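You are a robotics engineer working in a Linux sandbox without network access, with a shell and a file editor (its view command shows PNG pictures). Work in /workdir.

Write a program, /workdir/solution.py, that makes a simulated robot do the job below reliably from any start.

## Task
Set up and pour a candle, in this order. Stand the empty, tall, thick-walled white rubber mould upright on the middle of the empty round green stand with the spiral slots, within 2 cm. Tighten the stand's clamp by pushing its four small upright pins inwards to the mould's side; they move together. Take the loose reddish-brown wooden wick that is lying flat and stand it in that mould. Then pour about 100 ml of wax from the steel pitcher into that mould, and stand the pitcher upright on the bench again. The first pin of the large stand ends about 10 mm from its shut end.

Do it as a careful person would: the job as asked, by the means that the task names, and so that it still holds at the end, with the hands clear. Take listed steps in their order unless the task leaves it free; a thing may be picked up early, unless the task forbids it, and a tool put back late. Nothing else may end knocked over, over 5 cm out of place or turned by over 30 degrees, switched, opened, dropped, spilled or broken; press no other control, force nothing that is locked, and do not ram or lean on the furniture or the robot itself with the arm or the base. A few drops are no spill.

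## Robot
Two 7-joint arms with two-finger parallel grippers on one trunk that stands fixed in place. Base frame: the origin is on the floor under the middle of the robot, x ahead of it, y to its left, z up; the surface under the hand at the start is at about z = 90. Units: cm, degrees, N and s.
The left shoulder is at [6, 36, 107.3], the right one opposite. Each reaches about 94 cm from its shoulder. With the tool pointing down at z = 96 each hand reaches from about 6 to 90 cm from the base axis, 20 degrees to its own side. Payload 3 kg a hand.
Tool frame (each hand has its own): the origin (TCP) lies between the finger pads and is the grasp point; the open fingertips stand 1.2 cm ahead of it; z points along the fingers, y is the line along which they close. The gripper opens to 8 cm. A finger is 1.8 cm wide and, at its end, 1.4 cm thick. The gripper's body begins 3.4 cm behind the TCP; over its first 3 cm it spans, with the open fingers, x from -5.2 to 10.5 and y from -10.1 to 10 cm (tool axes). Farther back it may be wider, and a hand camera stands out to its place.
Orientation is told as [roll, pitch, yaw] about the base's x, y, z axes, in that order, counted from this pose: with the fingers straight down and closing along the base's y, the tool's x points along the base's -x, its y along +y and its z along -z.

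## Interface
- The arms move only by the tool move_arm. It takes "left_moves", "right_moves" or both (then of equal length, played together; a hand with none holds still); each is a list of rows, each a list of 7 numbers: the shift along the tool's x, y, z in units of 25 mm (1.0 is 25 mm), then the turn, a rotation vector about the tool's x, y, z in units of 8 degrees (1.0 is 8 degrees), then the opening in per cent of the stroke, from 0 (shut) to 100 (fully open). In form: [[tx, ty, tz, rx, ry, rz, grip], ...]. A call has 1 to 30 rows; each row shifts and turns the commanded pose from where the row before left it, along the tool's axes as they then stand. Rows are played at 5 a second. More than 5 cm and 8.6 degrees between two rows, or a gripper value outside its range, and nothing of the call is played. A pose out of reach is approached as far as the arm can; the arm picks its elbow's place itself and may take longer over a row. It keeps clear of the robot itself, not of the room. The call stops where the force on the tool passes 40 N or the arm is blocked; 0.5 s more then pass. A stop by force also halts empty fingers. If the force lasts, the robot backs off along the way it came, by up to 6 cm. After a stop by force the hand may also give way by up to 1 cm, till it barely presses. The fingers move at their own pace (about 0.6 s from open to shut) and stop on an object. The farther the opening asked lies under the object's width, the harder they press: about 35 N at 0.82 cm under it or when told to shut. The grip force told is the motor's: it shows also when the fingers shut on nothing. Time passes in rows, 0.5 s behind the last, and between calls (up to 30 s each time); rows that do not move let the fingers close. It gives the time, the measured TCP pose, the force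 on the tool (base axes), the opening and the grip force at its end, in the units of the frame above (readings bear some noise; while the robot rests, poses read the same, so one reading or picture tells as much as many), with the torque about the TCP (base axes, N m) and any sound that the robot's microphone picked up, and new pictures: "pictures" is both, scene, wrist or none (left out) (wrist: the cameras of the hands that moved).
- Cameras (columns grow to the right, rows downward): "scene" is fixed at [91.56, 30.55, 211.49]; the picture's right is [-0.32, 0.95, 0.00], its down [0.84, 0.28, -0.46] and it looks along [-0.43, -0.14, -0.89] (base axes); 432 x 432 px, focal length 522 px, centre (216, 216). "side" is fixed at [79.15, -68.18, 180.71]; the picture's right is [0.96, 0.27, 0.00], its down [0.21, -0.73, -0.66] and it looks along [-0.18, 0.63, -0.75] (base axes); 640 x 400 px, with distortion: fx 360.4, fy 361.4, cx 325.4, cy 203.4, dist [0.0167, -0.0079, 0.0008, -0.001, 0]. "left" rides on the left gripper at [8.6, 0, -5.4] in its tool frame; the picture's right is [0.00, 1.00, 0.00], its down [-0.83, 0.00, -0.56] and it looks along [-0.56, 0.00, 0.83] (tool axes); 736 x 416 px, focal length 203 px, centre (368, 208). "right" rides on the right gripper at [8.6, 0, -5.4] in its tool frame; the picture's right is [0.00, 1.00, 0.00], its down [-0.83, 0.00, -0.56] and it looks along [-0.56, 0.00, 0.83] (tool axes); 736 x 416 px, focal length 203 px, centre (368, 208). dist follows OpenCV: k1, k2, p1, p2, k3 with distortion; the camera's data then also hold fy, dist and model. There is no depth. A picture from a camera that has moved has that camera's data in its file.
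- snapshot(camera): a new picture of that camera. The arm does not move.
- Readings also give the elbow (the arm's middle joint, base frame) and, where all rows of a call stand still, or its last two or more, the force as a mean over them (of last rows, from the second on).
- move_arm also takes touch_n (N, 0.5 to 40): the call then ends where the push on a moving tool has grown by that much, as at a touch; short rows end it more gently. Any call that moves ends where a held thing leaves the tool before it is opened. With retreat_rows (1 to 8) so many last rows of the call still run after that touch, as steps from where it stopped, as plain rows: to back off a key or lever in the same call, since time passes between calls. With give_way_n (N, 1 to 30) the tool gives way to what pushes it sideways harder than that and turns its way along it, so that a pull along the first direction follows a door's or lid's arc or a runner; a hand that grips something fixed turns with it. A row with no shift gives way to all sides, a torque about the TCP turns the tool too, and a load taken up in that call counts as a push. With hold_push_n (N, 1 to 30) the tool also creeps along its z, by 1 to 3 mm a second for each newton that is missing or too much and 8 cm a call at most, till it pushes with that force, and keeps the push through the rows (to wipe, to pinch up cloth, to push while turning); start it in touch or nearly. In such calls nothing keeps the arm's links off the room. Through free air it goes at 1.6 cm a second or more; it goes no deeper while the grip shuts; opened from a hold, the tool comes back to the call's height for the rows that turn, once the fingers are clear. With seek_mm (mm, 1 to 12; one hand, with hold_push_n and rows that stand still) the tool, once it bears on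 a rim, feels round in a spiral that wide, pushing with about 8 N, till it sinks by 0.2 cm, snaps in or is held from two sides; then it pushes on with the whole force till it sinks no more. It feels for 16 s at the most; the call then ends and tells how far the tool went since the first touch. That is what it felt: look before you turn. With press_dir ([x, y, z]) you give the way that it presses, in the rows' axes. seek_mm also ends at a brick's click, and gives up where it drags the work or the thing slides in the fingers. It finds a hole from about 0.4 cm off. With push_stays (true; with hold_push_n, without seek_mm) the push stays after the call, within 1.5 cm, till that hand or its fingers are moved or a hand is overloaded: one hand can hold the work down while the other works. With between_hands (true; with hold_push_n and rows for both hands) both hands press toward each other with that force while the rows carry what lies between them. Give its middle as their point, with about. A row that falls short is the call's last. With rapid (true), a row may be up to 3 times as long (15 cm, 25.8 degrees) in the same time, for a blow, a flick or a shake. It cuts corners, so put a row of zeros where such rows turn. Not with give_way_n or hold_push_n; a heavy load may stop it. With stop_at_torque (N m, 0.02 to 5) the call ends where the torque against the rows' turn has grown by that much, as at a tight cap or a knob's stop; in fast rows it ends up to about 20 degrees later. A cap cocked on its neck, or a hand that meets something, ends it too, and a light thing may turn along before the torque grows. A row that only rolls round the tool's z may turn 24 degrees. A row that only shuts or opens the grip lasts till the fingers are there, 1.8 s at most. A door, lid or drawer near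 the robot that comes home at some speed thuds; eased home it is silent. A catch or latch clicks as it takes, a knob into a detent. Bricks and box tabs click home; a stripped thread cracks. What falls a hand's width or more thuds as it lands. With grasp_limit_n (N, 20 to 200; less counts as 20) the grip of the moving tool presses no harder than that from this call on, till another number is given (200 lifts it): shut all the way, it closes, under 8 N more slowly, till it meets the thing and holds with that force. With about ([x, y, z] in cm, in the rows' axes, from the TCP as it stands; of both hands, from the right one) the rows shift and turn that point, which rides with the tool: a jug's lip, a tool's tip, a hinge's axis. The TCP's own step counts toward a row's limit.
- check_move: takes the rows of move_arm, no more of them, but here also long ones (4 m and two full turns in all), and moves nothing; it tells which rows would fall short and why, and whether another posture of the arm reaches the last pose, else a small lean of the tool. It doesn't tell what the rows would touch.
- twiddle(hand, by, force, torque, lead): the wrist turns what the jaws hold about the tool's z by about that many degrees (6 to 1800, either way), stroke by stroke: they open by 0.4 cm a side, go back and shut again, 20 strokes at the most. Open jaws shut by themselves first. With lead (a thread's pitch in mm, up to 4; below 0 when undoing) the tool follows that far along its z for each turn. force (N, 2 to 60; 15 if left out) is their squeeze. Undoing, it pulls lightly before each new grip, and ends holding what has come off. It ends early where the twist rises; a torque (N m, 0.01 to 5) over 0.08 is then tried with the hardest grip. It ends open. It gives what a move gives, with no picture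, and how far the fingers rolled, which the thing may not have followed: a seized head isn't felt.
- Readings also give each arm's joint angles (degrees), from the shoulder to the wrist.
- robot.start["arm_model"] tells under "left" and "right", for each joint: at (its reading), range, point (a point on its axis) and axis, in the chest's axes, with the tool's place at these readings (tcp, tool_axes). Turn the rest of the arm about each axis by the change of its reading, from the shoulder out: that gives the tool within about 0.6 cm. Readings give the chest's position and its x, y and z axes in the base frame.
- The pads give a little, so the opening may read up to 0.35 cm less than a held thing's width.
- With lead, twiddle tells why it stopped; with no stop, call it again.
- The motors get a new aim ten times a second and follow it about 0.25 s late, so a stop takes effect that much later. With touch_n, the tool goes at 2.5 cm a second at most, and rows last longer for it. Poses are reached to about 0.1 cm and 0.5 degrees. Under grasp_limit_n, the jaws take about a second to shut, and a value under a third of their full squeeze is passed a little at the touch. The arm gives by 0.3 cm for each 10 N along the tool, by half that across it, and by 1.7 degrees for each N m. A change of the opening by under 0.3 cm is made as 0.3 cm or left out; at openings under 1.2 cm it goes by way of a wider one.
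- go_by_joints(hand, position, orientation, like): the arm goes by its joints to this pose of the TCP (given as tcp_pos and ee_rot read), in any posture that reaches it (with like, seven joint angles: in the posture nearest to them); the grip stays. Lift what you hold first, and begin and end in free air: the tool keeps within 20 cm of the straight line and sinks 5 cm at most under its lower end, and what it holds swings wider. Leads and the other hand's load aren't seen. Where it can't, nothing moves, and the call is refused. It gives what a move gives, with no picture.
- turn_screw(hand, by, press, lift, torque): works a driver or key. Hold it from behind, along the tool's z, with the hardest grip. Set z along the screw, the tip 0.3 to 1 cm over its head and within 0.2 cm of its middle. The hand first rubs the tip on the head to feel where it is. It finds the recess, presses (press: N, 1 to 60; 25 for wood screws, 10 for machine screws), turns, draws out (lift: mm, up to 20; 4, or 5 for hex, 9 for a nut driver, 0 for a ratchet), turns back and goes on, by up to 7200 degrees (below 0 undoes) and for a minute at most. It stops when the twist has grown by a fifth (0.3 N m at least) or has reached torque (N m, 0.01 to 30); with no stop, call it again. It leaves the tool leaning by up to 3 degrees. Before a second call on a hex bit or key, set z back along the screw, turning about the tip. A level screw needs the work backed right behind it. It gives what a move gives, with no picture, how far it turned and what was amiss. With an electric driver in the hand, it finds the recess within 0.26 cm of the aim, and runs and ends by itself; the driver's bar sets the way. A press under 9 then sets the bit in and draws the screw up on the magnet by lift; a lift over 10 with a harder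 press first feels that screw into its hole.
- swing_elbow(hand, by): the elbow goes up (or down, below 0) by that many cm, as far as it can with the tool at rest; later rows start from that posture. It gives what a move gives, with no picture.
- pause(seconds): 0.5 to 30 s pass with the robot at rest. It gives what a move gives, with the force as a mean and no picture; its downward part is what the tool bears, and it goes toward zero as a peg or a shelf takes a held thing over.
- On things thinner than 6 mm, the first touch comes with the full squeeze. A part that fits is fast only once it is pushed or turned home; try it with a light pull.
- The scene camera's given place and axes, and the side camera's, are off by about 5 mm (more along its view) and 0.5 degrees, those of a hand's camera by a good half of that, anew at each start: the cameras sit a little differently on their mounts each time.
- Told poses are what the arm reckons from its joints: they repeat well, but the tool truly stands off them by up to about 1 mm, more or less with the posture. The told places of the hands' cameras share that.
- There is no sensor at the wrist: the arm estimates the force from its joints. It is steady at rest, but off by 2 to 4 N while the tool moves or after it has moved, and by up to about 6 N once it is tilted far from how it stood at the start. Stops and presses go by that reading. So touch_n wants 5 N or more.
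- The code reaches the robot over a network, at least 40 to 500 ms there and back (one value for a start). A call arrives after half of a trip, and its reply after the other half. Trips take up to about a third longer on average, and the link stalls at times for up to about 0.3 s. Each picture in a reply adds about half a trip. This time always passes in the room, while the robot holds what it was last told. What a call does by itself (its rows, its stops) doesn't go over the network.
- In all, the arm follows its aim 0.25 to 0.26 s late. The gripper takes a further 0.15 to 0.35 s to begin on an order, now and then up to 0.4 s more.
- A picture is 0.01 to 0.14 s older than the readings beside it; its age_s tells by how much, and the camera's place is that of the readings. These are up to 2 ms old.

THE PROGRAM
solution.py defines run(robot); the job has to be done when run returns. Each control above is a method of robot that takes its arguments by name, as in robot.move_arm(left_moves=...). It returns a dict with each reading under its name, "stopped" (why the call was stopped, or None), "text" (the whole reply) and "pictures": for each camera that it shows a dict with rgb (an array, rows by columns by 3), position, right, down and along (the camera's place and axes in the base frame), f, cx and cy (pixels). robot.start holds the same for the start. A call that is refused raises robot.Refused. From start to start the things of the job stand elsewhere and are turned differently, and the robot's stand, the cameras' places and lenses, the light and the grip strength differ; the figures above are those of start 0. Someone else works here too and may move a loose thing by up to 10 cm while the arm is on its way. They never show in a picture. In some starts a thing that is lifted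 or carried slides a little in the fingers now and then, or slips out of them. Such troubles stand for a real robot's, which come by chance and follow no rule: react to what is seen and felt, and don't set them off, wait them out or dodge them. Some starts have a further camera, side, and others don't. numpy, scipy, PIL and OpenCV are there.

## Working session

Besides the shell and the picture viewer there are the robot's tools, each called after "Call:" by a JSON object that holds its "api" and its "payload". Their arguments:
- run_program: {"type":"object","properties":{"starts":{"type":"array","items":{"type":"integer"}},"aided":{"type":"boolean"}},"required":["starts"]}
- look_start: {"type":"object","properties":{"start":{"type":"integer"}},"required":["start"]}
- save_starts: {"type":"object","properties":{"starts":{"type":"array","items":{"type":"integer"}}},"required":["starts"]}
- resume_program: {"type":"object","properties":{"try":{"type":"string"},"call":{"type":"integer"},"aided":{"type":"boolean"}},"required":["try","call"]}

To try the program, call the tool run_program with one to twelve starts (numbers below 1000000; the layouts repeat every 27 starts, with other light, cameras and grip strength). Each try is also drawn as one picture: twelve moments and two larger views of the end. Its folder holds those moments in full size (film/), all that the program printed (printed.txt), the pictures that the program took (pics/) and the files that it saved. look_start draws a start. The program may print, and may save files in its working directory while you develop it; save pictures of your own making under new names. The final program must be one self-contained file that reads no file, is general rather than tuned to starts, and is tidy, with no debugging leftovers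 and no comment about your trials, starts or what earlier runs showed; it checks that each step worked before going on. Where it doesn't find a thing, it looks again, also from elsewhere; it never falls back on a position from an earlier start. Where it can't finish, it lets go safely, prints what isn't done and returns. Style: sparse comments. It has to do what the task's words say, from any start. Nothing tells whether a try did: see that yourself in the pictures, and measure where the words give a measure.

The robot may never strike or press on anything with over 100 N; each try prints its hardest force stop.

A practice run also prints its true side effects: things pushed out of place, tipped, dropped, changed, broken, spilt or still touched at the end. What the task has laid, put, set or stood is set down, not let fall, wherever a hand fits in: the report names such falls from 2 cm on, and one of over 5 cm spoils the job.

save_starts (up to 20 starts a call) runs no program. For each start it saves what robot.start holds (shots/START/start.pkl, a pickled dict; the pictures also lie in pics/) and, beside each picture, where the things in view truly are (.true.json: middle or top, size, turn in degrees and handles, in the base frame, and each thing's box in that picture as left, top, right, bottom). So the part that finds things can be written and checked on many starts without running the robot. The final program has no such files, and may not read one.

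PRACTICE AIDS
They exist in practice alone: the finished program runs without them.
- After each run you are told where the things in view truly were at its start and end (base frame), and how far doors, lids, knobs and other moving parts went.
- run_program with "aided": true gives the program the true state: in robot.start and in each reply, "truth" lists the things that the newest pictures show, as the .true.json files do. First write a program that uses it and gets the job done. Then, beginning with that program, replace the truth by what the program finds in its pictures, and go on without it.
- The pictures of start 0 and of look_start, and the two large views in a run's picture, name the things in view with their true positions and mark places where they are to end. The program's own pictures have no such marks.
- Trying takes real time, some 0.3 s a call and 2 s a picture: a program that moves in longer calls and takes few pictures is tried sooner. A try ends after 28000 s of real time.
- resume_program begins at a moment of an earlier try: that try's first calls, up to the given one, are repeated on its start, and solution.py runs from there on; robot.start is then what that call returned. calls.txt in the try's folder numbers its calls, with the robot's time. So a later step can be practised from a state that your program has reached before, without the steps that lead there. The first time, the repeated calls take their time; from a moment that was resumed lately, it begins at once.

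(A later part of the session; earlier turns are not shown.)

View /workdir/view/a.png

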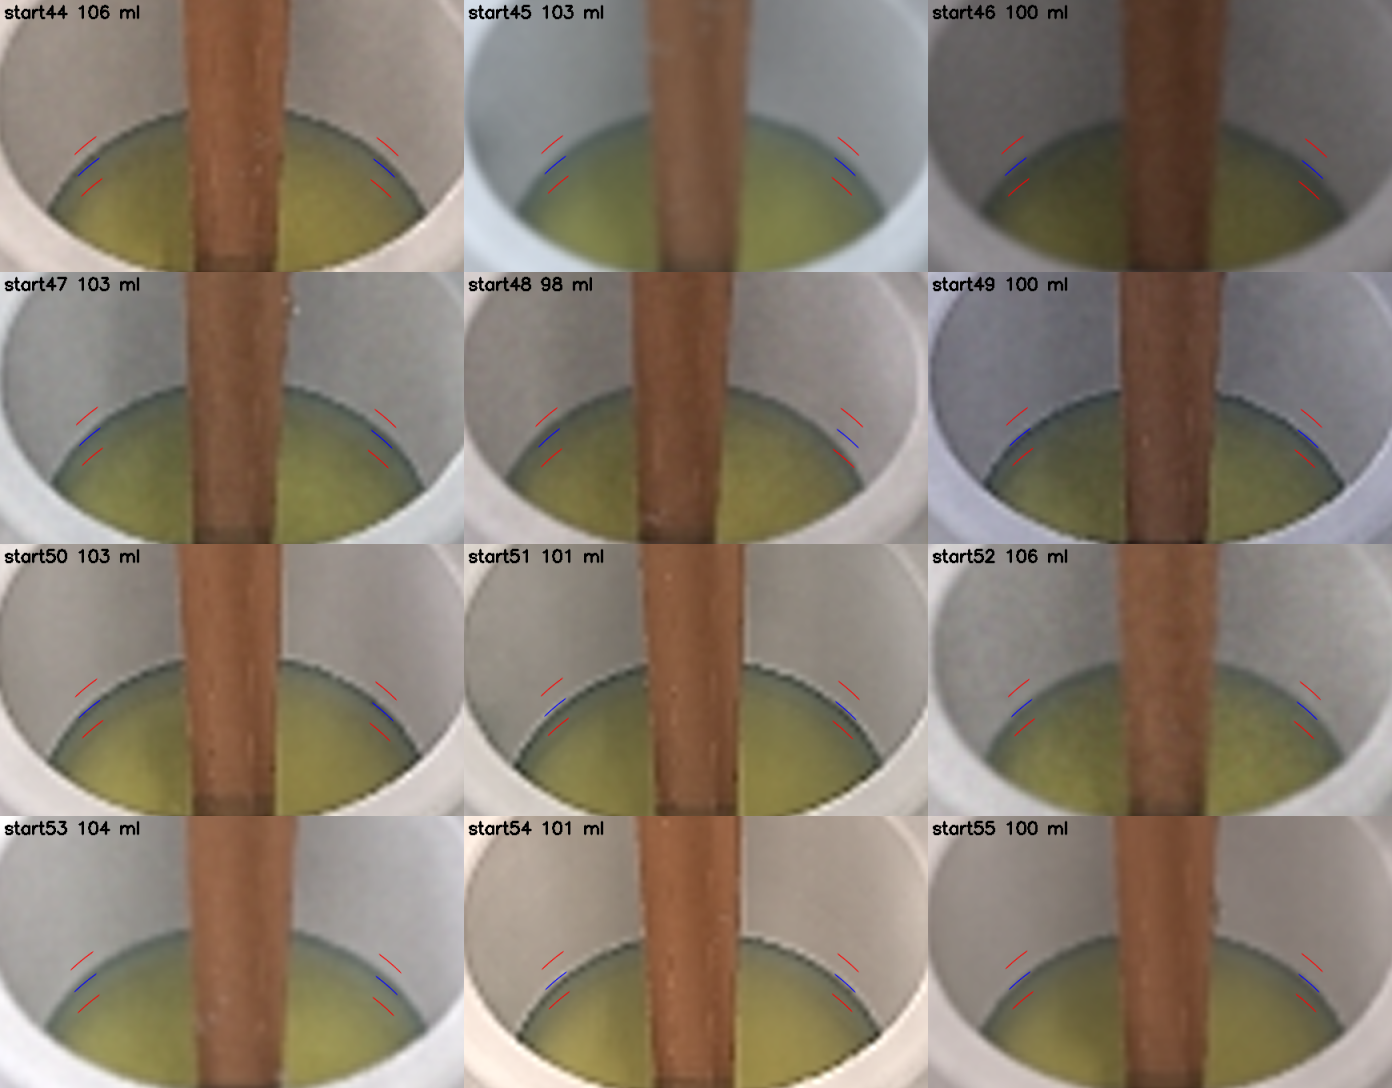

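Call:
{"api": "run_program", "payload": {"starts": [56,57,58,59,60,61,62,63,64,65,66,67]}}

```text
start 56: the program ran to its end; ended at 193 s after 154 calls; force stops 0; side effects: none; picture: runs/035_start56/film.png
truly, at the start (base frame, cm): spare candle mould middle [62.7, -13.6, 93.5], turned -176.0 degrees; large centring stand top [55.0, 10.0, 91.5], turned -95.0 degrees; first pin of the large stand middle [55.0, 4.3, 91.9], slid to -0.5 (shut -0.6, open 1.9); spare wooden wick middle [45.0, 2.4, 90.4], turned 0.0 degrees; steel pouring pitcher middle [41.5, 30.2, 96.0], turned -21.0 degrees; bench casting area top [73.5, 10.0, 90.0], turned -90.0 degrees; third pin of the large stand middle [55.0, 15.6, 91.9], slid to -0.5 (shut -0.6, open 1.9); vibrating plate middle [72.0, -46.0, 98.9], slid to 0.0 (shut -0.2, open 0.5); second pin of the large stand middle [60.6, 9.9, 91.9], slid to -0.5 (shut -0.6, open 1.9); small flat lid mould middle [72.3, 22.0, 90.5], turned -90.0 degrees; small candle middle [78.8, 29.7, 93.3], turned 10.0 degrees; large finned lid mould middle [84.3, -11.7, 92.0], turned -98.0 degrees; flat disc casting middle [75.2, -0.9, 91.2], turned -90.0 degrees; large stand spiral plate middle [55.0, 9.9, 91.2], turned to -14.0 degrees (shut -14.0, open 51.0); large flat lid mould middle [75.2, -0.9, 90.7], turned -90.0 degrees; fourth pin of the large stand middle [49.4, 10.0, 91.9], slid to -0.5 (shut -0.6, open 1.9)
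truly, at the end (base frame, cm): spare candle mould middle [55.0, 10.4, 95.0], turned -61.0 degrees; large centring stand top [55.1, 10.4, 91.5], turned -69.0 degrees; first pin of the large stand middle [55.0, 5.7, 91.9], slid to 0.45 (shut -0.6, open 1.9); spare wooden wick middle [55.1, 10.5, 98.4], turned 0.0 degrees; steel pouring pitcher middle [44.5, 29.9, 96.0], turned 179.0 degrees; bench casting area top [73.5, 10.0, 90.0], turned -90.0 degrees; second pin of the large stand middle [59.8, 10.4, 91.9], slid to 0.45 (shut -0.6, open 1.9); fourth pin of the large stand middle [50.4, 10.5, 91.9], slid to 0.45 (shut -0.6, open 1.9); large stand spiral plate middle [55.1, 10.4, 91.2], turned to 12.5 degrees (shut -14.0, open 51.0); large centring stand middle [55.1, 10.4, 90.4], turned -91.0 degrees; flat disc casting middle [75.2, -0.9, 91.2], turned -90.0 degrees; large flat lid mould middle [75.2, -0.9, 90.7], turned -90.0 degrees; third pin of the large stand middle [55.1, 15.1, 91.9], slid to 0.45 (shut -0.6, open 1.9); flat pot lid middle [71.8, 10.5, 90.3], turned -90.0 degrees; ink pad middle [64.9, 50.5, 90.7], turned -90.0 degrees; thank-you card middle [65.5, 37.5, 90.0], turned -96.0 degrees
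truly, parts that move: first pin of the large stand slides from -6 (shut) to 19 (open) mm: -5 at the start, -5 to 4.5 on the way, 4.5 at the end; third pin of the large stand slides from -6 (shut) to 19 (open) mm: -5 at the start, -5 to 4.5 on the way, 4.5 at the end; vibrating plate slides from -2 (shut) to 5 (open) mm: 0 at the start, 0 to 0 on the way, 0 at the end; second pin of the large stand slides from -6 (shut) to 19 (open) mm: -5 at the start, -5 to 4.5 on the way, 4.5 at the end; large stand spiral plate turns from -14 (shut) to 51 (open) degrees: -14 at the start, -14 to 12.5 on the way, 12.5 at the end; fourth pin of the large stand slides from -6 (shut) to 19 (open) mm: -5 at the start, -5 to 4.5 on the way, 4.5 at the end; ink pad lid turns from 0 (shut) to 180 (open) degrees: 180 at the start, 180 to 180 on the way, 180 at the end; vibrator switch turns from 0 (shut) to 50 (open) degrees: -0 at the start, -0 to -0 on the way, -0 at the end
Done; about 100 ml poured.

start 57: the program ran to its end; ended at 185 s after 145 calls; force stops 0; side effects: none; picture: runs/035_start57/film.png
truly, at the start (base frame, cm): spare candle mould middle [64.0, -17.0, 93.5], turned -90.0 degrees; large centring stand top [60.0, 5.0, 91.5], turned -95.0 degrees; spare wooden wick middle [50.0, -2.6, 90.4], turned 0.0 degrees; steel pouring pitcher middle [53.5, 22.8, 96.0], turned 111.0 degrees; bench casting area top [78.5, 5.0, 90.0], turned -90.0 degrees; fourth pin of the large stand middle [54.4, 5.0, 91.9], slid to -0.5 (shut -0.6, open 1.9); third pin of the large stand middle [60.0, 10.6, 91.9], slid to -0.5 (shut -0.6, open 1.9); large stand spiral plate middle [60.0, 4.9, 91.2], turned to -14.0 degrees (shut -14.0, open 51.0); large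 centring stand middle [60.0, 5.0, 90.4], turned -90.0 degrees; second pin of the large stand middle [65.6, 4.9, 91.9], slid to -0.5 (shut -0.6, open 1.9); small flat lid mould middle [77.3, 17.0, 90.5], turned -90.0 degrees; vibrating plate middle [77.0, -51.0, 98.9], slid to 0.0 (shut -0.2, open 0.5); flat pot lid middle [76.8, 5.5, 90.3], turned -90.0 degrees; thank-you card middle [70.5, 32.5, 90.0], turned -96.0 degrees; vibrator switch middle [67.5, -52.0, 92.9], turned to -0.0 degrees (shut 0.0, open 50.0)
truly, at the end (base frame, cm): spare candle mould middle [60.0, 5.5, 95.0], turned 24.0 degrees; large centring stand top [60.0, 5.5, 91.5], turned -69.0 degrees; first pin of the large stand middle [60.0, 0.8, 91.9], slid to 0.44 (shut -0.6, open 1.9); spare wooden wick middle [60.0, 5.4, 98.4], turned 0.0 degrees; steel pouring pitcher middle [54.2, 23.8, 96.0], turned 180.0 degrees; bench casting area top [78.5, 5.0, 90.0], turned -90.0 degrees; second pin of the large stand middle [64.7, 5.5, 91.9], slid to 0.44 (shut -0.6, open 1.9); fourth pin of the large stand middle [55.3, 5.5, 91.9], slid to 0.44 (shut -0.6, open 1.9); large stand spiral plate middle [60.1, 5.5, 91.2], turned to 12.2 degrees (shut -14.0, open 51.0); large centring stand middle [60.0, 5.5, 90.4], turned -90.0 degrees; flat disc casting middle [80.2, -5.9, 91.2], turned -90.0 degrees; large flat lid mould middle [80.2, -5.9, 90.7], turned -90.0 degrees; third pin of the large stand middle [60.1, 10.2, 91.9], slid to 0.44 (shut -0.6, open 1.9); flat pot lid middle [76.8, 5.5, 90.3], turned -90.0 degrees; ink pad middle [69.9, 45.5, 90.7], turned -90.0 degrees; thank-you card middle [70.5, 32.5, 90.0], turned -96.0 degrees
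truly, parts that move: fourth pin of the large stand slides from -6 (shut) to 19 (open) mm: -5 at the start, -5 to 4.4 on the way, 4.4 at the end; third pin of the large stand slides from -6 (shut) to 19 (open) mm: -5 at the start, -5 to 4.4 on the way, 4.4 at the end; large stand spiral plate turns from -14 (shut) to 51 (open) degrees: -14 at the start, -14 to 12.2 on the way, 12.2 at the end; second pin of the large stand slides from -6 (shut) to 19 (open) mm: -5 at the start, -5 to 4.4 on the way, 4.4 at the end; vibrating plate slides from -2 (shut) to 5 (open) mm: 0 at the start, 0 to 0 on the way, 0 at the end; vibrator switch turns from 0 (shut) to 50 (open) degrees: -0 at the start, -0 to -0 on the way, -0 at the end; first pin of the large stand slides from -6 (shut) to 19 (open) mm: -5 at the start, -5 to 4.4 on the way, 4.4 at the end; ink pad lid turns from 0 (shut) to 180 (open) degrees: 180 at the start, 180 to 180 on the way, 180 at the end
Done; about 100 ml poured.

start 58: the program ran to its end; ended at 203 s after 142 calls; force stops 0; side effects: none; picture: runs/035_start58/film.png
truly, at the start (base frame, cm): spare candle mould middle [56.0, -11.1, 93.5], turned -87.0 degrees; large centring stand top [50.0, 10.0, 91.5], turned -95.0 degrees; first pin of the large stand middle [50.0, 4.3, 91.9], slid to -0.5 (shut -0.6, open 1.9); spare wooden wick middle [40.0, 2.4, 90.4], turned 0.0 degrees; steel pouring pitcher middle [39.3, 43.3, 96.0], turned 123.0 degrees; bench casting area top [68.5, 10.0, 90.0], turned -90.0 degrees; third pin of the large stand middle [50.0, 15.6, 91.9], slid to -0.5 (shut -0.6, open 1.9); fourth pin of the large stand middle [44.4, 10.0, 91.9], slid to -0.5 (shut -0.6, open 1.9); large stand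 spiral plate middle [50.0, 9.9, 91.2], turned to -14.0 degrees (shut -14.0, open 51.0); thank-you card middle [60.5, 37.5, 90.0], turned -96.0 degrees; large centring stand middle [50.0, 10.0, 90.4], turned -90.0 degrees; small flat lid mould middle [67.3, 22.0, 90.5], turned -90.0 degrees; ink pad middle [59.9, 50.5, 90.7], turned -90.0 degrees; small candle middle [73.8, 29.7, 93.3], turned 10.0 degrees; vibrating plate middle [67.0, -46.0, 98.9], slid to 0.0 (shut -0.2, open 0.5); flat pot lid middle [66.8, 10.5, 90.3], turned -90.0 degrees
truly, at the end (base frame, cm): spare candle mould middle [50.1, 10.6, 95.0], turned 25.0 degrees; large centring stand top [50.1, 10.6, 91.5], turned -69.0 degrees; first pin of the large stand middle [50.0, 5.9, 91.9], slid to 0.45 (shut -0.6, open 1.9); spare wooden wick middle [50.1, 10.8, 98.4], turned 0.0 degrees; steel pouring pitcher middle [42.9, 35.6, 96.0], turned 180.0 degrees; bench casting area top [68.5, 10.0, 90.0], turned -90.0 degrees; second pin of the large stand middle [54.8, 10.6, 91.9], slid to 0.45 (shut -0.6, open 1.9); fourth pin of the large stand middle [45.4, 10.6, 91.9], slid to 0.45 (shut -0.6, open 1.9); large stand spiral plate middle [50.1, 10.5, 91.2], turned to 12.6 degrees (shut -14.0, open 51.0); large centring stand middle [50.1, 10.6, 90.4], turned -90.0 degrees; flat disc casting middle [70.2, -0.9, 91.2], turned -90.0 degrees; large flat lid mould middle [70.2, -0.9, 90.7], turned -90.0 degrees; third pin of the large stand middle [50.1, 15.3, 91.9], slid to 0.45 (shut -0.6, open 1.9); flat pot lid middle [66.8, 10.5, 90.3], turned -90.0 degrees; ink pad middle [59.9, 50.5, 90.7], turned -90.0 degrees; thank-you card middle [60.5, 37.5, 90.0], turned -96.0 degrees
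truly, parts that move: first pin of the large stand slides from -6 (shut) to 19 (open) mm: -5 at the start, -5 to 4.6 on the way, 4.5 at the end; third pin of the large stand slides from -6 (shut) to 19 (open) mm: -5 at the start, -5 to 4.6 on the way, 4.5 at the end; fourth pin of the large stand slides from -6 (shut) to 19 (open) mm: -5 at the start, -5 to 4.6 on the way, 4.5 at the end; large stand spiral plate turns from -14 (shut) to 51 (open) degrees: -14 at the start, -14 to 12.6 on the way, 12.6 at the end; vibrating plate slides from -2 (shut) to 5 (open) mm: 0 at the start, 0 to 0 on the way, 0 at the end; second pin of the large stand slides from -6 (shut) to 19 (open) mm: -5 at the start, -5 to 4.6 on the way, 4.5 at the end; ink pad lid turns from 0 (shut) to 180 (open) degrees: 180 at the start, 180 to 180 on the way, 180 at the end; vibrator switch turns from 0 (shut) to 50 (open) degrees: -0 at the start, -0 to -0 on the way, -0 at the end
Done; about 103 ml poured.

start 59: the program ran to its end; ended at 218 s after 163 calls; force stops 0; side effects: none; picture: runs/035_start59/film.png
truly, at the start (base frame, cm): spare candle mould middle [57.1, -11.6, 93.5], turned 177.0 degrees; large centring stand top [55.0, 5.0, 91.5], turned -95.0 degrees; spare wooden wick middle [45.0, -2.6, 90.4], turned 0.0 degrees; steel pouring pitcher middle [50.7, 42.7, 96.0], turned 3.0 degrees; bench casting area top [73.5, 5.0, 90.0], turned -90.0 degrees; fourth pin of the large stand middle [49.4, 5.0, 91.9], slid to -0.5 (shut -0.6, open 1.9); large stand spiral plate middle [55.0, 4.9, 91.2], turned to -14.0 degrees (shut -14.0, open 51.0); large centring stand middle [55.0, 5.0, 90.4], turned -90.0 degrees; thank-you card middle [65.5, 32.5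, 90.0], turned -96.0 degrees; small flat lid mould middle [72.3, 17.0, 90.5], turned -90.0 degrees
truly, at the end (base frame, cm): spare candle mould middle [55.0, 5.3, 95.0], turned -69.0 degrees; large centring stand top [55.0, 5.3, 91.5], turned -69.0 degrees; first pin of the large stand middle [55.0, 0.6, 91.9], slid to 0.42 (shut -0.6, open 1.9); spare wooden wick middle [55.0, 5.1, 98.4], turned 0.0 degrees; steel pouring pitcher middle [51.7, 30.9, 96.0], turned 180.0 degrees; bench casting area top [73.5, 5.0, 90.0], turned -90.0 degrees; second pin of the large stand middle [59.8, 5.3, 91.9], slid to 0.42 (shut -0.6, open 1.9); fourth pin of the large stand middle [50.3, 5.3, 91.9], slid to 0.42 (shut -0.6, open 1.9); large stand spiral plate middle [55.1, 5.2, 91.2], turned to 11.7 degrees (shut -14.0, open 51.0); large centring stand middle [55.0, 5.3, 90.4], turned -90.0 degrees; flat disc casting middle [75.2, -5.9, 91.2], turned -90.0 degrees; large flat lid mould middle [75.2, -5.9, 90.7], turned -90.0 degrees; third pin of the large stand middle [55.1, 10.0, 91.9], slid to 0.42 (shut -0.6, open 1.9); flat pot lid middle [71.8, 5.5, 90.3], turned -90.0 degrees; ink pad middle [64.9, 45.5, 90.7], turned -90.0 degrees; thank-you card middle [65.5, 32.5, 90.0], turned -96.0 degrees
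truly, parts that move: fourth pin of the large stand slides from -6 (shut) to 19 (open) mm: -5 at the start, -5 to 4.2 on the way, 4.2 at the end; large stand spiral plate turns from -14 (shut) to 51 (open) degrees: -14 at the start, -14 to 11.8 on the way, 11.7 at the end; ink pad lid turns from 0 (shut) to 180 (open) degrees: 180 at the start, 180 to 180 on the way, 180 at the end; second pin of the large stand slides from -6 (shut) to 19 (open) mm: -5 at the start, -5 to 4.2 on the way, 4.2 at the end; third pin of the large stand slides from -6 (shut) to 19 (open) mm: -5 at the start, -5 to 4.2 on the way, 4.2 at the end; first pin of the large stand slides from -6 (shut) to 19 (open) mm: -5 at the start, -5 to 4.2 on the way, 4.2 at the end; vibrating plate slides from -2 (shut) to 5 (open) mm: 0 at the start, 0 to 0 on the way, 0 at the end; vibrator switch turns from 0 (shut) to 50 (open) degrees: -0 at the start, -0 to -0 on the way, -0 at the end
Done; about 104 ml poured.

start 60: the program ran to its end; ended at 204 s after 162 calls; force stops 0; side effects: none; picture: runs/035_start60/film.png
truly, at the start (base frame, cm): spare candle mould middle [52.7, -14.5, 93.5], turned -174.0 degrees; large centring stand top [50.0, 5.0, 91.5], turned -95.0 degrees; first pin of the large stand middle [50.0, -0.6, 91.9], slid to -0.5 (shut -0.6, open 1.9); spare wooden wick middle [40.0, -2.6, 90.4], turned 0.0 degrees; steel pouring pitcher middle [49.1, 23.5, 96.0], turned 93.0 degrees; bench casting area top [68.5, 5.0, 90.0], turned -90.0 degrees; small candle middle [73.8, 24.7, 93.3], turned 10.0 degrees; thank-you card middle [60.5, 32.5, 90.0], turned -96.0 degrees; small flat lid mould middle [67.3, 17.0, 90.5], turned -90.0 degrees; wick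 bar middle [84.5, 28.4, 98.7], turned -91.0 degrees; third pin of the large stand middle [50.0, 10.6, 91.9], slid to -0.5 (shut -0.6, open 1.9); vibrating plate middle [67.0, -51.0, 98.9], slid to 0.0 (shut -0.2, open 0.5); wooden wick middle [84.5, 28.4, 98.4], turned -91.0 degrees; second pin of the large stand middle [55.6, 5.0, 91.9], slid to -0.5 (shut -0.6, open 1.9); ink pad middle [59.9, 45.5, 90.7], turned -90.0 degrees; knobbed disc casting middle [75.6, 8.2, 92.2], turned -65.0 degrees
truly, at the end (base frame, cm): spare candle mould middle [50.0, 5.4, 95.0], turned -62.0 degrees; large centring stand top [50.0, 5.4, 91.5], turned -69.0 degrees; first pin of the large stand middle [50.0, 0.7, 91.9], slid to 0.45 (shut -0.6, open 1.9); spare wooden wick middle [50.0, 5.4, 98.4], turned 0.0 degrees; steel pouring pitcher middle [47.9, 24.4, 96.0], turned 177.0 degrees; bench casting area top [68.5, 5.0, 90.0], turned -90.0 degrees; second pin of the large stand middle [54.7, 5.3, 91.9], slid to 0.45 (shut -0.6, open 1.9); fourth pin of the large stand middle [45.3, 5.4, 91.9], slid to 0.45 (shut -0.6, open 1.9); large stand spiral plate middle [50.1, 5.3, 91.2], turned to 12.4 degrees (shut -14.0, open 51.0); large centring stand middle [50.0, 5.4, 90.4], turned -90.0 degrees; flat disc casting middle [70.2, -5.9, 91.2], turned -90.0 degrees; large flat lid mould middle [70.2, -5.9, 90.7], turned -90.0 degrees; third pin of the large stand middle [50.0, 10.0, 91.9], slid to 0.45 (shut -0.6, open 1.9); flat pot lid middle [66.8, 5.5, 90.3], turned -90.0 degrees; ink pad middle [59.9, 45.5, 90.7], turned -90.0 degrees; thank-you card middle [60.5, 32.5, 90.0], turned -96.0 degrees
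truly, parts that move: first pin of the large stand slides from -6 (shut) to 19 (open) mm: -5 at the start, -5 to 4.5 on the way, 4.5 at the end; third pin of the large stand slides from -6 (shut) to 19 (open) mm: -5 at the start, -5 to 4.5 on the way, 4.5 at the end; vibrating plate slides from -2 (shut) to 5 (open) mm: 0 at the start, 0 to 0 on the way, 0 at the end; second pin of the large stand slides from -6 (shut) to 19 (open) mm: -5 at the start, -5 to 4.5 on the way, 4.5 at the end; ink pad lid turns from 0 (shut) to 180 (open) degrees: 180 at the start, 180 to 180 on the way, 180 at the end; large stand spiral plate turns from -14 (shut) to 51 (open) degrees: -14 at the start, -14 to 12.4 on the way, 12.4 at the end; fourth pin of the large stand slides from -6 (shut) to 19 (open) mm: -5 at the start, -5 to 4.5 on the way, 4.5 at the end; vibrator switch turns from 0 (shut) to 50 (open) degrees: -0 at the start, -0 to -0 on the way, -0 at the end
Done; about 95 ml poured.

start 61: the program ran to its end; ended at 204 s after 150 calls; force stops 0; side effects: none; picture: runs/035_start61/film.png
truly, at the start (base frame, cm): spare candle mould middle [61.1, -27.1, 93.5], turned 86.0 degrees; large centring stand top [55.0, 5.0, 91.5], turned -95.0 degrees; first pin of the large stand middle [55.0, -0.7, 91.9], slid to -0.5 (shut -0.6, open 1.9); spare wooden wick middle [45.0, -2.6, 90.4], turned 0.0 degrees; steel pouring pitcher middle [51.0, 46.7, 96.0], turned -73.0 degrees; bench casting area top [73.5, 5.0, 90.0], turned -90.0 degrees; third pin of the large stand middle [55.0, 10.6, 91.9], slid to -0.5 (shut -0.6, open 1.9); fourth pin of the large stand middle [49.4, 5.0, 91.9], slid to -0.5 (shut -0.6, open 1.9); large stand spiral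 plate middle [55.0, 4.9, 91.2], turned to -14.0 degrees (shut -14.0, open 51.0); large centring stand middle [55.0, 5.0, 90.4], turned -90.0 degrees; small flat lid mould middle [72.3, 17.0, 90.5], turned -90.0 degrees; flat pot lid middle [71.8, 5.5, 90.3], turned -90.0 degrees; thank-you card middle [65.5, 32.5, 90.0], turned -96.0 degrees; small candle middle [78.8, 24.7, 93.3], turned 10.0 degrees; knobbed disc casting middle [80.6, 8.2, 92.2], turned -66.0 degrees; small finned lid mould middle [80.6, 8.2, 91.7], turned -66.0 degrees
truly, at the end (base frame, cm): spare candle mould middle [55.1, 5.2, 95.0], turned -161.0 degrees; large centring stand top [55.0, 5.3, 91.5], turned -70.0 degrees; first pin of the large stand middle [55.0, 0.5, 91.9], slid to 0.41 (shut -0.6, open 1.9); spare wooden wick middle [55.2, 5.2, 98.4], turned 0.0 degrees; steel pouring pitcher middle [51.9, 30.9, 96.0], turned -180.0 degrees; bench casting area top [73.5, 5.0, 90.0], turned -90.0 degrees; second pin of the large stand middle [59.8, 5.2, 91.9], slid to 0.41 (shut -0.6, open 1.9); fourth pin of the large stand middle [50.3, 5.3, 91.9], slid to 0.41 (shut -0.6, open 1.9); large stand spiral plate middle [55.1, 5.2, 91.2], turned to 11.5 degrees (shut -14.0, open 51.0); large centring stand middle [55.0, 5.3, 90.4], turned -90.0 degrees; flat disc casting middle [75.2, -5.9, 91.2], turned -90.0 degrees; large flat lid mould middle [75.2, -5.9, 90.7], turned -90.0 degrees; third pin of the large stand middle [55.1, 10.0, 91.9], slid to 0.41 (shut -0.6, open 1.9); flat pot lid middle [71.8, 5.5, 90.3], turned -90.0 degrees; ink pad middle [64.9, 45.5, 90.7], turned -90.0 degrees; thank-you card middle [65.5, 32.5, 90.0], turned -96.0 degrees
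truly, parts that move: first pin of the large stand slides from -6 (shut) to 19 (open) mm: -5 at the start, -5 to 4.1 on the way, 4.1 at the end; third pin of the large stand slides from -6 (shut) to 19 (open) mm: -5 at the start, -5 to 4.1 on the way, 4.1 at the end; fourth pin of the large stand slides from -6 (shut) to 19 (open) mm: -5 at the start, -5 to 4.1 on the way, 4.1 at the end; large stand spiral plate turns from -14 (shut) to 51 (open) degrees: -14 at the start, -14 to 11.5 on the way, 11.5 at the end; ink pad lid turns from 0 (shut) to 180 (open) degrees: 180 at the start, 180 to 180 on the way, 180 at the end; second pin of the large stand slides from -6 (shut) to 19 (open) mm: -5 at the start, -5 to 4.1 on the way, 4.1 at the end; vibrating plate slides from -2 (shut) to 5 (open) mm: 0 at the start, 0 to 0 on the way, 0 at the end; vibrator switch turns from 0 (shut) to 50 (open) degrees: -0 at the start, -0 to -0 on the way, -0 at the end
Done; about 106 ml poured.

start 62: the program ran to its end; ended at 197 s after 153 calls; force stops 0; side effects: none; picture: runs/035_start62/film.png
truly, at the start (base frame, cm): spare candle mould middle [63.8, -24.7, 93.5], turned 173.0 degrees; large centring stand top [60.0, 5.0, 91.5], turned -95.0 degrees; spare wooden wick middle [50.0, -2.6, 90.4], turned 0.0 degrees; steel pouring pitcher middle [46.9, 35.4, 96.0], turned 62.0 degrees; bench casting area top [78.5, 5.0, 90.0], turned -90.0 degrees; fourth pin of the large stand middle [54.4, 5.0, 91.9], slid to -0.5 (shut -0.6, open 1.9); large stand spiral plate middle [60.0, 4.9, 91.2], turned to -14.0 degrees (shut -14.0, open 51.0); large centring stand middle [60.0, 5.0, 90.4], turned -90.0 degrees; vibrating plate middle [77.0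, -51.0, 98.9], slid to 0.0 (shut -0.2, open 0.5); vibrator switch middle [67.5, -52.0, 92.9], turned to -0.0 degrees (shut 0.0, open 50.0)
truly, at the end (base frame, cm): spare candle mould middle [60.0, 5.4, 95.0], turned -75.0 degrees; large centring stand top [60.0, 5.4, 91.5], turned -69.0 degrees; first pin of the large stand middle [60.0, 0.7, 91.9], slid to 0.44 (shut -0.6, open 1.9); spare wooden wick middle [60.1, 5.3, 98.4], turned 0.0 degrees; steel pouring pitcher middle [51.9, 29.4, 96.0], turned 179.0 degrees; bench casting area top [78.5, 5.0, 90.0], turned -90.0 degrees; second pin of the large stand middle [64.7, 5.4, 91.9], slid to 0.44 (shut -0.6, open 1.9); large stand spiral plate middle [60.1, 5.4, 91.2], turned to 12.2 degrees (shut -14.0, open 51.0); large centring stand middle [60.0, 5.4, 90.4], turned -90.0 degrees; flat disc casting middle [80.2, -5.9, 91.2], turned -90.0 degrees; large flat lid mould middle [80.2, -5.9, 90.7], turned -90.0 degrees; third pin of the large stand middle [60.0, 10.1, 91.9], slid to 0.44 (shut -0.6, open 1.9); flat pot lid middle [76.8, 5.5, 90.3], turned -90.0 degrees; ink pad middle [69.9, 45.5, 90.7], turned -90.0 degrees; thank-you card middle [70.5, 32.5, 90.0], turned -96.0 degrees; large finned lid mould middle [89.3, -16.7, 92.0], turned -98.0 degrees
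truly, parts that move: fourth pin of the large stand slides from -6 (shut) to 19 (open) mm: -5 at the start, -5 to 4.4 on the way, 4.4 at the end; large stand spiral plate turns from -14 (shut) to 51 (open) degrees: -14 at the start, -14 to 12.2 on the way, 12.2 at the end; vibrating plate slides from -2 (shut) to 5 (open) mm: 0 at the start, 0 to 0 on the way, 0 at the end; vibrator switch turns from 0 (shut) to 50 (open) degrees: -0 at the start, -0 to -0 on the way, -0 at the end; ink pad lid turns from 0 (shut) to 180 (open) degrees: 180 at the start, 180 to 180 on the way, 180 at the end; second pin of the large stand slides from -6 (shut) to 19 (open) mm: -5 at the start, -5 to 4.4 on the way, 4.4 at the end; third pin of the large stand slides from -6 (shut) to 19 (open) mm: -5 at the start, -5 to 4.4 on the way, 4.4 at the end; first pin of the large stand slides from -6 (shut) to 19 (open) mm: -5 at the start, -5 to 4.4 on the way, 4.4 at the end
Done; about 106 ml poured.

start 63: the program ran to its end; ended at 217 s after 155 calls; force stops 0; side effects: none; picture: runs/035_start63/film.png
truly, at the start (base frame, cm): spare candle mould middle [65.3, -19.2, 93.5], turned -173.0 degrees; large centring stand top [55.0, 5.0, 91.5], turned -95.0 degrees; first pin of the large stand middle [55.0, -0.7, 91.9], slid to -0.5 (shut -0.6, open 1.9); spare wooden wick middle [45.0, -2.6, 90.4], turned 0.0 degrees; steel pouring pitcher middle [44.2, 32.4, 96.0], turned 72.0 degrees; bench casting area top [73.5, 5.0, 90.0], turned -90.0 degrees; third pin of the large stand middle [55.0, 10.6, 91.9], slid to -0.5 (shut -0.6, open 1.9); vibrating plate middle [72.0, -51.0, 98.9], slid to 0.0 (shut -0.2, open 0.5); fourth pin of the large stand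 middle [49.4, 5.0, 91.9], slid to -0.5 (shut -0.6, open 1.9); second pin of the large stand middle [60.6, 4.9, 91.9], slid to -0.5 (shut -0.6, open 1.9); large stand spiral plate middle [55.0, 4.9, 91.2], turned to -14.0 degrees (shut -14.0, open 51.0); large centring stand middle [55.0, 5.0, 90.4], turned -90.0 degrees; thank-you card middle [65.5, 32.5, 90.0], turned -96.0 degrees; vibrator switch middle [62.5, -52.0, 92.9], turned to -0.0 degrees (shut 0.0, open 50.0); small flat lid mould middle [72.3, 17.0, 90.5], turned -90.0 degrees; vibrating table middle [72.0, -51.0, 93.5], turned -90.0 degrees
truly, at the end (base frame, cm): spare candle mould middle [55.0, 5.2, 95.0], turned -60.0 degrees; large centring stand top [55.0, 5.2, 91.5], turned -69.0 degrees; first pin of the large stand middle [54.9, 0.5, 91.9], slid to 0.45 (shut -0.6, open 1.9); spare wooden wick middle [55.1, 5.1, 98.4], turned 1.0 degrees; steel pouring pitcher middle [47.5, 29.6, 96.0], turned 179.0 degrees; bench casting area top [73.5, 5.0, 90.0], turned -90.0 degrees; second pin of the large stand middle [59.7, 5.1, 91.9], slid to 0.45 (shut -0.6, open 1.9); large stand spiral plate middle [55.1, 5.1, 91.2], turned to 12.4 degrees (shut -14.0, open 51.0); large centring stand middle [55.0, 5.2, 90.4], turned -91.0 degrees; flat disc casting middle [75.2, -5.9, 91.2], turned -90.0 degrees; large flat lid mould middle [75.2, -5.9, 90.7], turned -90.0 degrees; third pin of the large stand middle [55.1, 9.9, 91.9], slid to 0.45 (shut -0.6, open 1.9); flat pot lid middle [71.8, 5.5, 90.3], turned -90.0 degrees; ink pad middle [64.9, 45.5, 90.7], turned -90.0 degrees; thank-you card middle [65.5, 32.5, 90.0], turned -96.0 degrees; large finned lid mould middle [84.3, -16.7, 92.0], turned -98.0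 degrees
truly, parts that move: first pin of the large stand slides from -6 (shut) to 19 (open) mm: -5 at the start, -5 to 4.5 on the way, 4.5 at the end; third pin of the large stand slides from -6 (shut) to 19 (open) mm: -5 at the start, -5 to 4.5 on the way, 4.5 at the end; vibrating plate slides from -2 (shut) to 5 (open) mm: 0 at the start, 0 to 0 on the way, 0 at the end; fourth pin of the large stand slides from -6 (shut) to 19 (open) mm: -5 at the start, -5 to 4.5 on the way, 4.5 at the end; second pin of the large stand slides from -6 (shut) to 19 (open) mm: -5 at the start, -5 to 4.5 on the way, 4.5 at the end; large stand spiral plate turns from -14 (shut) to 51 (open) degrees: -14 at the start, -14 to 12.5 on the way, 12.4 at the end; vibrator switch turns from 0 (shut) to 50 (open) degrees: -0 at the start, -0 to -0 on the way, -0 at the end; ink pad lid turns from 0 (shut) to 180 (open) degrees: 180 at the start, 180 to 180 on the way, 180 at the end
Done; about 100 ml poured.

start 64: the program ran to its end; ended at 244 s after 222 calls; force stops 0; side effects: none; picture: runs/035_start64/film.png
truly, at the start (base frame, cm): spare candle mould middle [58.6, -14.8, 93.5], turned -176.0 degrees; large centring stand top [55.0, 5.0, 91.5], turned -95.0 degrees; spare wooden wick middle [45.0, -2.6, 90.4], turned 0.0 degrees; steel pouring pitcher middle [41.7, 26.7, 96.0], turned -14.0 degrees; bench casting area top [73.5, 5.0, 90.0], turned -90.0 degrees; fourth pin of the large stand middle [49.4, 5.0, 91.9], slid to -0.5 (shut -0.6, open 1.9); large stand spiral plate middle [55.0, 4.9, 91.2], turned to -14.0 degrees (shut -14.0, open 51.0); large centring stand middle [55.0, 5.0, 90.4], turned -90.0 degrees; small flat lid mould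 middle [72.3, 17.0, 90.5], turned -90.0 degrees
truly, at the end (base frame, cm): spare candle mould middle [55.2, 5.7, 95.0], turned -67.0 degrees; large centring stand top [55.2, 5.7, 91.5], turned -70.0 degrees; first pin of the large stand middle [55.1, 1.0, 91.9], slid to 0.43 (shut -0.6, open 1.9); spare wooden wick middle [55.2, 5.5, 98.4], turned 0.0 degrees; steel pouring pitcher middle [43.6, 26.3, 96.0], turned 178.0 degrees; bench casting area top [73.5, 5.0, 90.0], turned -90.0 degrees; second pin of the large stand middle [59.9, 5.6, 91.9], slid to 0.43 (shut -0.6, open 1.9); fourth pin of the large stand middle [50.5, 5.7, 91.9], slid to 0.43 (shut -0.6, open 1.9); large stand spiral plate middle [55.2, 5.6, 91.2], turned to 11.9 degrees (shut -14.0, open 51.0); large centring stand middle [55.2, 5.7, 90.4], turned -91.0 degrees; flat disc casting middle [75.2, -5.9, 91.2], turned -90.0 degrees; large flat lid mould middle [75.2, -5.9, 90.7], turned -90.0 degrees; third pin of the large stand middle [55.2, 10.4, 91.9], slid to 0.43 (shut -0.6, open 1.9); flat pot lid middle [71.8, 5.5, 90.3], turned -90.0 degrees; ink pad middle [64.9, 45.5, 90.7], turned -90.0 degrees; thank-you card middle [65.5, 32.5, 90.0], turned -96.0 degrees
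truly, parts that move: fourth pin of the large stand slides from -6 (shut) to 19 (open) mm: -5 at the start, -5 to 4.3 on the way, 4.3 at the end; large stand spiral plate turns from -14 (shut) to 51 (open) degrees: -14 at the start, -14 to 11.9 on the way, 11.9 at the end; ink pad lid turns from 0 (shut) to 180 (open) degrees: 180 at the start, 180 to 180 on the way, 180 at the end; second pin of the large stand slides from -6 (shut) to 19 (open) mm: -5 at the start, -5 to 4.3 on the way, 4.3 at the end; third pin of the large stand slides from -6 (shut) to 19 (open) mm: -5 at the start, -5 to 4.3 on the way, 4.3 at the end; first pin of the large stand slides from -6 (shut) to 19 (open) mm: -5 at the start, -5 to 4.3 on the way, 4.3 at the end; vibrating plate slides from -2 (shut) to 5 (open) mm: 0 at the start, 0 to 0 on the way, 0 at the end; vibrator switch turns from 0 (shut) to 50 (open) degrees: -0 at the start, -0 to -0 on the way, -0 at the end
Done; about 104 ml poured.

start 65: the program ran to its end; ended at 200 s after 157 calls; force stops 0; side effects: none; picture: runs/035_start65/film.png
truly, at the start (base frame, cm): spare candle mould middle [60.3, -18.4, 93.5], turned -1.0 degrees; large centring stand top [55.0, 10.0, 91.5], turned -95.0 degrees; spare wooden wick middle [45.0, 2.4, 90.4], turned 0.0 degrees; steel pouring pitcher middle [41.2, 26.6, 96.0], turned -103.0 degrees; bench casting area top [73.5, 10.0, 90.0], turned -90.0 degrees; large stand spiral plate middle [55.0, 9.9, 91.2], turned to -14.0 degrees (shut -14.0, open 51.0); fourth pin of the large stand middle [49.4, 10.0, 91.9], slid to -0.5 (shut -0.6, open 1.9); large centring stand middle [55.0, 10.0, 90.4], turned -90.0 degrees; small flat lid mould middle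 [72.3, 22.0, 90.5], turned -90.0 degrees; flat pot lid middle [71.8, 10.5, 90.3], turned -90.0 degrees; knobbed disc casting middle [80.6, 13.2, 92.2], turned -65.0 degrees; small candle middle [78.8, 29.7, 93.3], turned 10.0 degrees; small finned lid mould middle [80.6, 13.2, 91.7], turned -65.0 degrees; thank-you card middle [65.5, 37.5, 90.0], turned -96.0 degrees; large candle middle [87.1, 19.6, 93.7], turned -75.0 degrees; flat disc casting middle [75.2, -0.9, 91.2], turned -90.0 degrees
truly, at the end (base frame, cm): spare candle mould middle [55.0, 10.4, 95.0], turned 112.0 degrees; large centring stand top [55.0, 10.4, 91.5], turned -70.0 degrees; first pin of the large stand middle [55.0, 5.7, 91.9], slid to 0.42 (shut -0.6, open 1.9); spare wooden wick middle [55.1, 10.4, 98.4], turned 0.0 degrees; steel pouring pitcher middle [45.3, 27.9, 96.0], turned -179.0 degrees; bench casting area top [73.5, 10.0, 90.0], turned -90.0 degrees; second pin of the large stand middle [59.7, 10.4, 91.9], slid to 0.42 (shut -0.6, open 1.9); fourth pin of the large stand middle [50.3, 10.4, 91.9], slid to 0.42 (shut -0.6, open 1.9); large stand spiral plate middle [55.1, 10.4, 91.2], turned to 11.6 degrees (shut -14.0, open 51.0); large centring stand middle [55.0, 10.4, 90.4], turned -90.0 degrees; flat disc casting middle [75.2, -0.9, 91.2], turned -90.0 degrees; large flat lid mould middle [75.2, -0.9, 90.7], turned -90.0 degrees; third pin of the large stand middle [55.0, 15.1, 91.9], slid to 0.42 (shut -0.6, open 1.9); flat pot lid middle [71.8, 10.5, 90.3], turned -90.0 degrees; ink pad middle [64.9, 50.5, 90.7], turned -90.0 degrees; thank-you card middle [65.5, 37.5, 90.0], turned -96.0 degrees
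truly, parts that move: large stand spiral plate turns from -14 (shut) to 51 (open) degrees: -14 at the start, -14 to 11.6 on the way, 11.6 at the end; fourth pin of the large stand slides from -6 (shut) to 19 (open) mm: -5 at the start, -5 to 4.2 on the way, 4.2 at the end; first pin of the large stand slides from -6 (shut) to 19 (open) mm: -5 at the start, -5 to 4.2 on the way, 4.2 at the end; ink pad lid turns from 0 (shut) to 180 (open) degrees: 180 at the start, 180 to 180 on the way, 180 at the end; second pin of the large stand slides from -6 (shut) to 19 (open) mm: -5 at the start, -5 to 4.2 on the way, 4.2 at the end; third pin of the large stand slides from -6 (shut) to 19 (open) mm: -5 at the start, -5 to 4.2 on the way, 4.2 at the end; vibrating plate slides from -2 (shut) to 5 (open) mm: 0 at the start, 0 to 0 on the way, 0 at the end; vibrator switch turns from 0 (shut) to 50 (open) degrees: -0 at the start, -0 to -0 on the way, -0 at the end
Done; about 100 ml poured.

start 66: the program ran to its end; ended at 217 s after 166 calls; force stops 0; side effects: none; picture: runs/035_start66/film.png
truly, at the start (base frame, cm): spare candle mould middle [58.2, -10.6, 93.5], turned 90.0 degrees; large centring stand top [55.0, 5.0, 91.5], turned -95.0 degrees; first pin of the large stand middle [55.0, -0.7, 91.9], slid to -0.5 (shut -0.6, open 1.9); spare wooden wick middle [45.0, -2.6, 90.4], turned 0.0 degrees; steel pouring pitcher middle [50.7, 29.1, 96.0], turned 11.0 degrees; bench casting area top [73.5, 5.0, 90.0], turned -90.0 degrees; thank-you card middle [65.5, 32.5, 90.0], turned -96.0 degrees; small candle middle [78.8, 24.7, 93.3], turned 10.0 degrees; third pin of the large stand middle [55.0, 10.6, 91.9], slid to -0.5 (shut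 -0.6, open 1.9); small flat lid mould middle [72.3, 17.0, 90.5], turned -90.0 degrees; ink pad middle [64.9, 45.5, 90.7], turned -90.0 degrees; second pin of the large stand middle [60.6, 4.9, 91.9], slid to -0.5 (shut -0.6, open 1.9); wick bar middle [89.5, 28.4, 98.7], turned -91.0 degrees; large stand spiral plate middle [55.0, 4.9, 91.2], turned to -14.0 degrees (shut -14.0, open 51.0); wooden wick middle [89.5, 28.4, 98.4], turned -91.0 degrees; ink pad lid middle [72.2, 45.5, 90.3], turned to 180.0 degrees (shut 0.0, open 180.0)
truly, at the end (base frame, cm): spare candle mould middle [55.0, 5.2, 95.0], turned -154.0 degrees; large centring stand top [55.0, 5.2, 91.5], turned -68.0 degrees; first pin of the large stand middle [55.0, 0.6, 91.9], slid to 0.47 (shut -0.6, open 1.9); spare wooden wick middle [55.0, 5.3, 98.4], turned 0.0 degrees; steel pouring pitcher middle [51.9, 29.1, 96.0], turned -179.0 degrees; bench casting area top [73.5, 5.0, 90.0], turned -90.0 degrees; second pin of the large stand middle [59.7, 5.2, 91.9], slid to 0.47 (shut -0.6, open 1.9); fourth pin of the large stand middle [50.4, 5.3, 91.9], slid to 0.47 (shut -0.6, open 1.9); large stand spiral plate middle [55.1, 5.2, 91.2], turned to 13.0 degrees (shut -14.0, open 51.0); large centring stand middle [55.0, 5.2, 90.4], turned -90.0 degrees; flat disc casting middle [75.2, -5.9, 91.2], turned -90.0 degrees; large flat lid mould middle [75.2, -5.9, 90.7], turned -90.0 degrees; third pin of the large stand middle [55.1, 9.9, 91.9], slid to 0.47 (shut -0.6, open 1.9); flat pot lid middle [71.8, 5.5, 90.3], turned -90.0 degrees; ink pad middle [64.9, 45.5, 90.7], turned -90.0 degrees; thank-you card middle [65.5, 32.5, 90.0], turned -96.0 degrees
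truly, parts that move: first pin of the large stand slides from -6 (shut) to 19 (open) mm: -5 at the start, -5 to 4.7 on the way, 4.7 at the end; third pin of the large stand slides from -6 (shut) to 19 (open) mm: -5 at the start, -5 to 4.7 on the way, 4.7 at the end; second pin of the large stand slides from -6 (shut) to 19 (open) mm: -5 at the start, -5 to 4.7 on the way, 4.7 at the end; large stand spiral plate turns from -14 (shut) to 51 (open) degrees: -14 at the start, -14 to 13 on the way, 13 at the end; ink pad lid turns from 0 (shut) to 180 (open) degrees: 180 at the start, 180 to 180 on the way, 180 at the end; fourth pin of the large stand slides from -6 (shut) to 19 (open) mm: -5 at the start, -5 to 4.7 on the way, 4.7 at the end; mould drawer slides from 0 (shut) to 360 (open) mm: 0 at the start, 0 to 0 on the way, 0 at the end; vibrating plate slides from -2 (shut) to 5 (open) mm: 0 at the start, 0 to 0 on the way, 0 at the end
Done; about 104 ml poured.

start 67: the program ran to its end; ended at 302 s after 169 calls; force stops 0; side effects: none; picture: runs/035_start67/film.png
truly, at the start (base frame, cm): spare candle mould middle [54.0, -12.0, 93.5], turned -90.0 degrees; large centring stand top [50.0, 10.0, 91.5], turned -95.0 degrees; first pin of the large stand middle [50.0, 4.3, 91.9], slid to -0.5 (shut -0.6, open 1.9); spare wooden wick middle [40.0, 2.4, 90.4], turned 0.0 degrees; steel pouring pitcher middle [43.5, 47.8, 96.0], turned 7.0 degrees; bench casting area top [68.5, 10.0, 90.0], turned -90.0 degrees; third pin of the large stand middle [50.0, 15.6, 91.9], slid to -0.5 (shut -0.6, open 1.9); thank-you card middle [60.5, 37.5, 90.0], turned -96.0 degrees; second pin of the large stand middle [55.6, 9.9, 91.9], slid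 to -0.5 (shut -0.6, open 1.9); fourth pin of the large stand middle [44.4, 10.0, 91.9], slid to -0.5 (shut -0.6, open 1.9); large stand spiral plate middle [50.0, 9.9, 91.2], turned to -14.0 degrees (shut -14.0, open 51.0); small flat lid mould middle [67.3, 22.0, 90.5], turned -90.0 degrees; small candle middle [73.8, 29.7, 93.3], turned 10.0 degrees; large centring stand middle [50.0, 10.0, 90.4], turned -90.0 degrees; flat disc casting middle [70.2, -0.9, 91.2], turned -90.0 degrees; large flat lid mould middle [70.2, -0.9, 90.7], turned -90.0 degrees
truly, at the end (base frame, cm): spare candle mould middle [50.0, 10.3, 95.0], turned 22.0 degrees; large centring stand top [50.0, 10.3, 91.5], turned -70.0 degrees; first pin of the large stand middle [50.0, 5.6, 91.9], slid to 0.42 (shut -0.6, open 1.9); spare wooden wick middle [50.2, 10.2, 98.4], turned 0.0 degrees; steel pouring pitcher middle [46.8, 35.8, 96.0], turned -180.0 degrees; bench casting area top [68.5, 10.0, 90.0], turned -90.0 degrees; second pin of the large stand middle [54.8, 10.3, 91.9], slid to 0.42 (shut -0.6, open 1.9); fourth pin of the large stand middle [45.3, 10.3, 91.9], slid to 0.42 (shut -0.6, open 1.9); large stand spiral plate middle [50.1, 10.3, 91.2], turned to 11.7 degrees (shut -14.0, open 51.0); large centring stand middle [50.0, 10.3, 90.4], turned -90.0 degrees; flat disc casting middle [70.2, -0.9, 91.2], turned -90.0 degrees; large flat lid mould middle [70.2, -0.9, 90.7], turned -90.0 degrees; third pin of the large stand middle [50.1, 15.0, 91.9], slid to 0.42 (shut -0.6, open 1.9); flat pot lid middle [66.8, 10.5, 90.3], turned -90.0 degrees; ink pad middle [59.9, 50.5, 90.7], turned -90.0 degrees; thank-you card middle [60.5, 37.5, 90.0], turned -96.0 degrees
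truly, parts that move: first pin of the large stand slides from -6 (shut) to 19 (open) mm: -5 at the start, -5 to 4.2 on the way, 4.2 at the end; third pin of the large stand slides from -6 (shut) to 19 (open) mm: -5 at the start, -5 to 4.2 on the way, 4.2 at the end; second pin of the large stand slides from -6 (shut) to 19 (open) mm: -5 at the start, -5 to 4.2 on the way, 4.2 at the end; fourth pin of the large stand slides from -6 (shut) to 19 (open) mm: -5 at the start, -5 to 4.2 on the way, 4.2 at the end; large stand spiral plate turns from -14 (shut) to 51 (open) degrees: -14 at the start, -14 to 11.7 on the way, 11.7 at the end; ink pad lid turns from 0 (shut) to 180 (open) degrees: 180 at the start, 180 to 180 on the way, 180 at the end; fourth pin of the small stand slides from -10 (shut) to 15 (open) mm: 0 at the start, 0 to 0 on the way, 0 at the end; vibrating plate slides from -2 (shut) to 5 (open) mm: 0 at the start, 0 to 0 on the way, 0 at the end
Done; about 101 ml poured.
```

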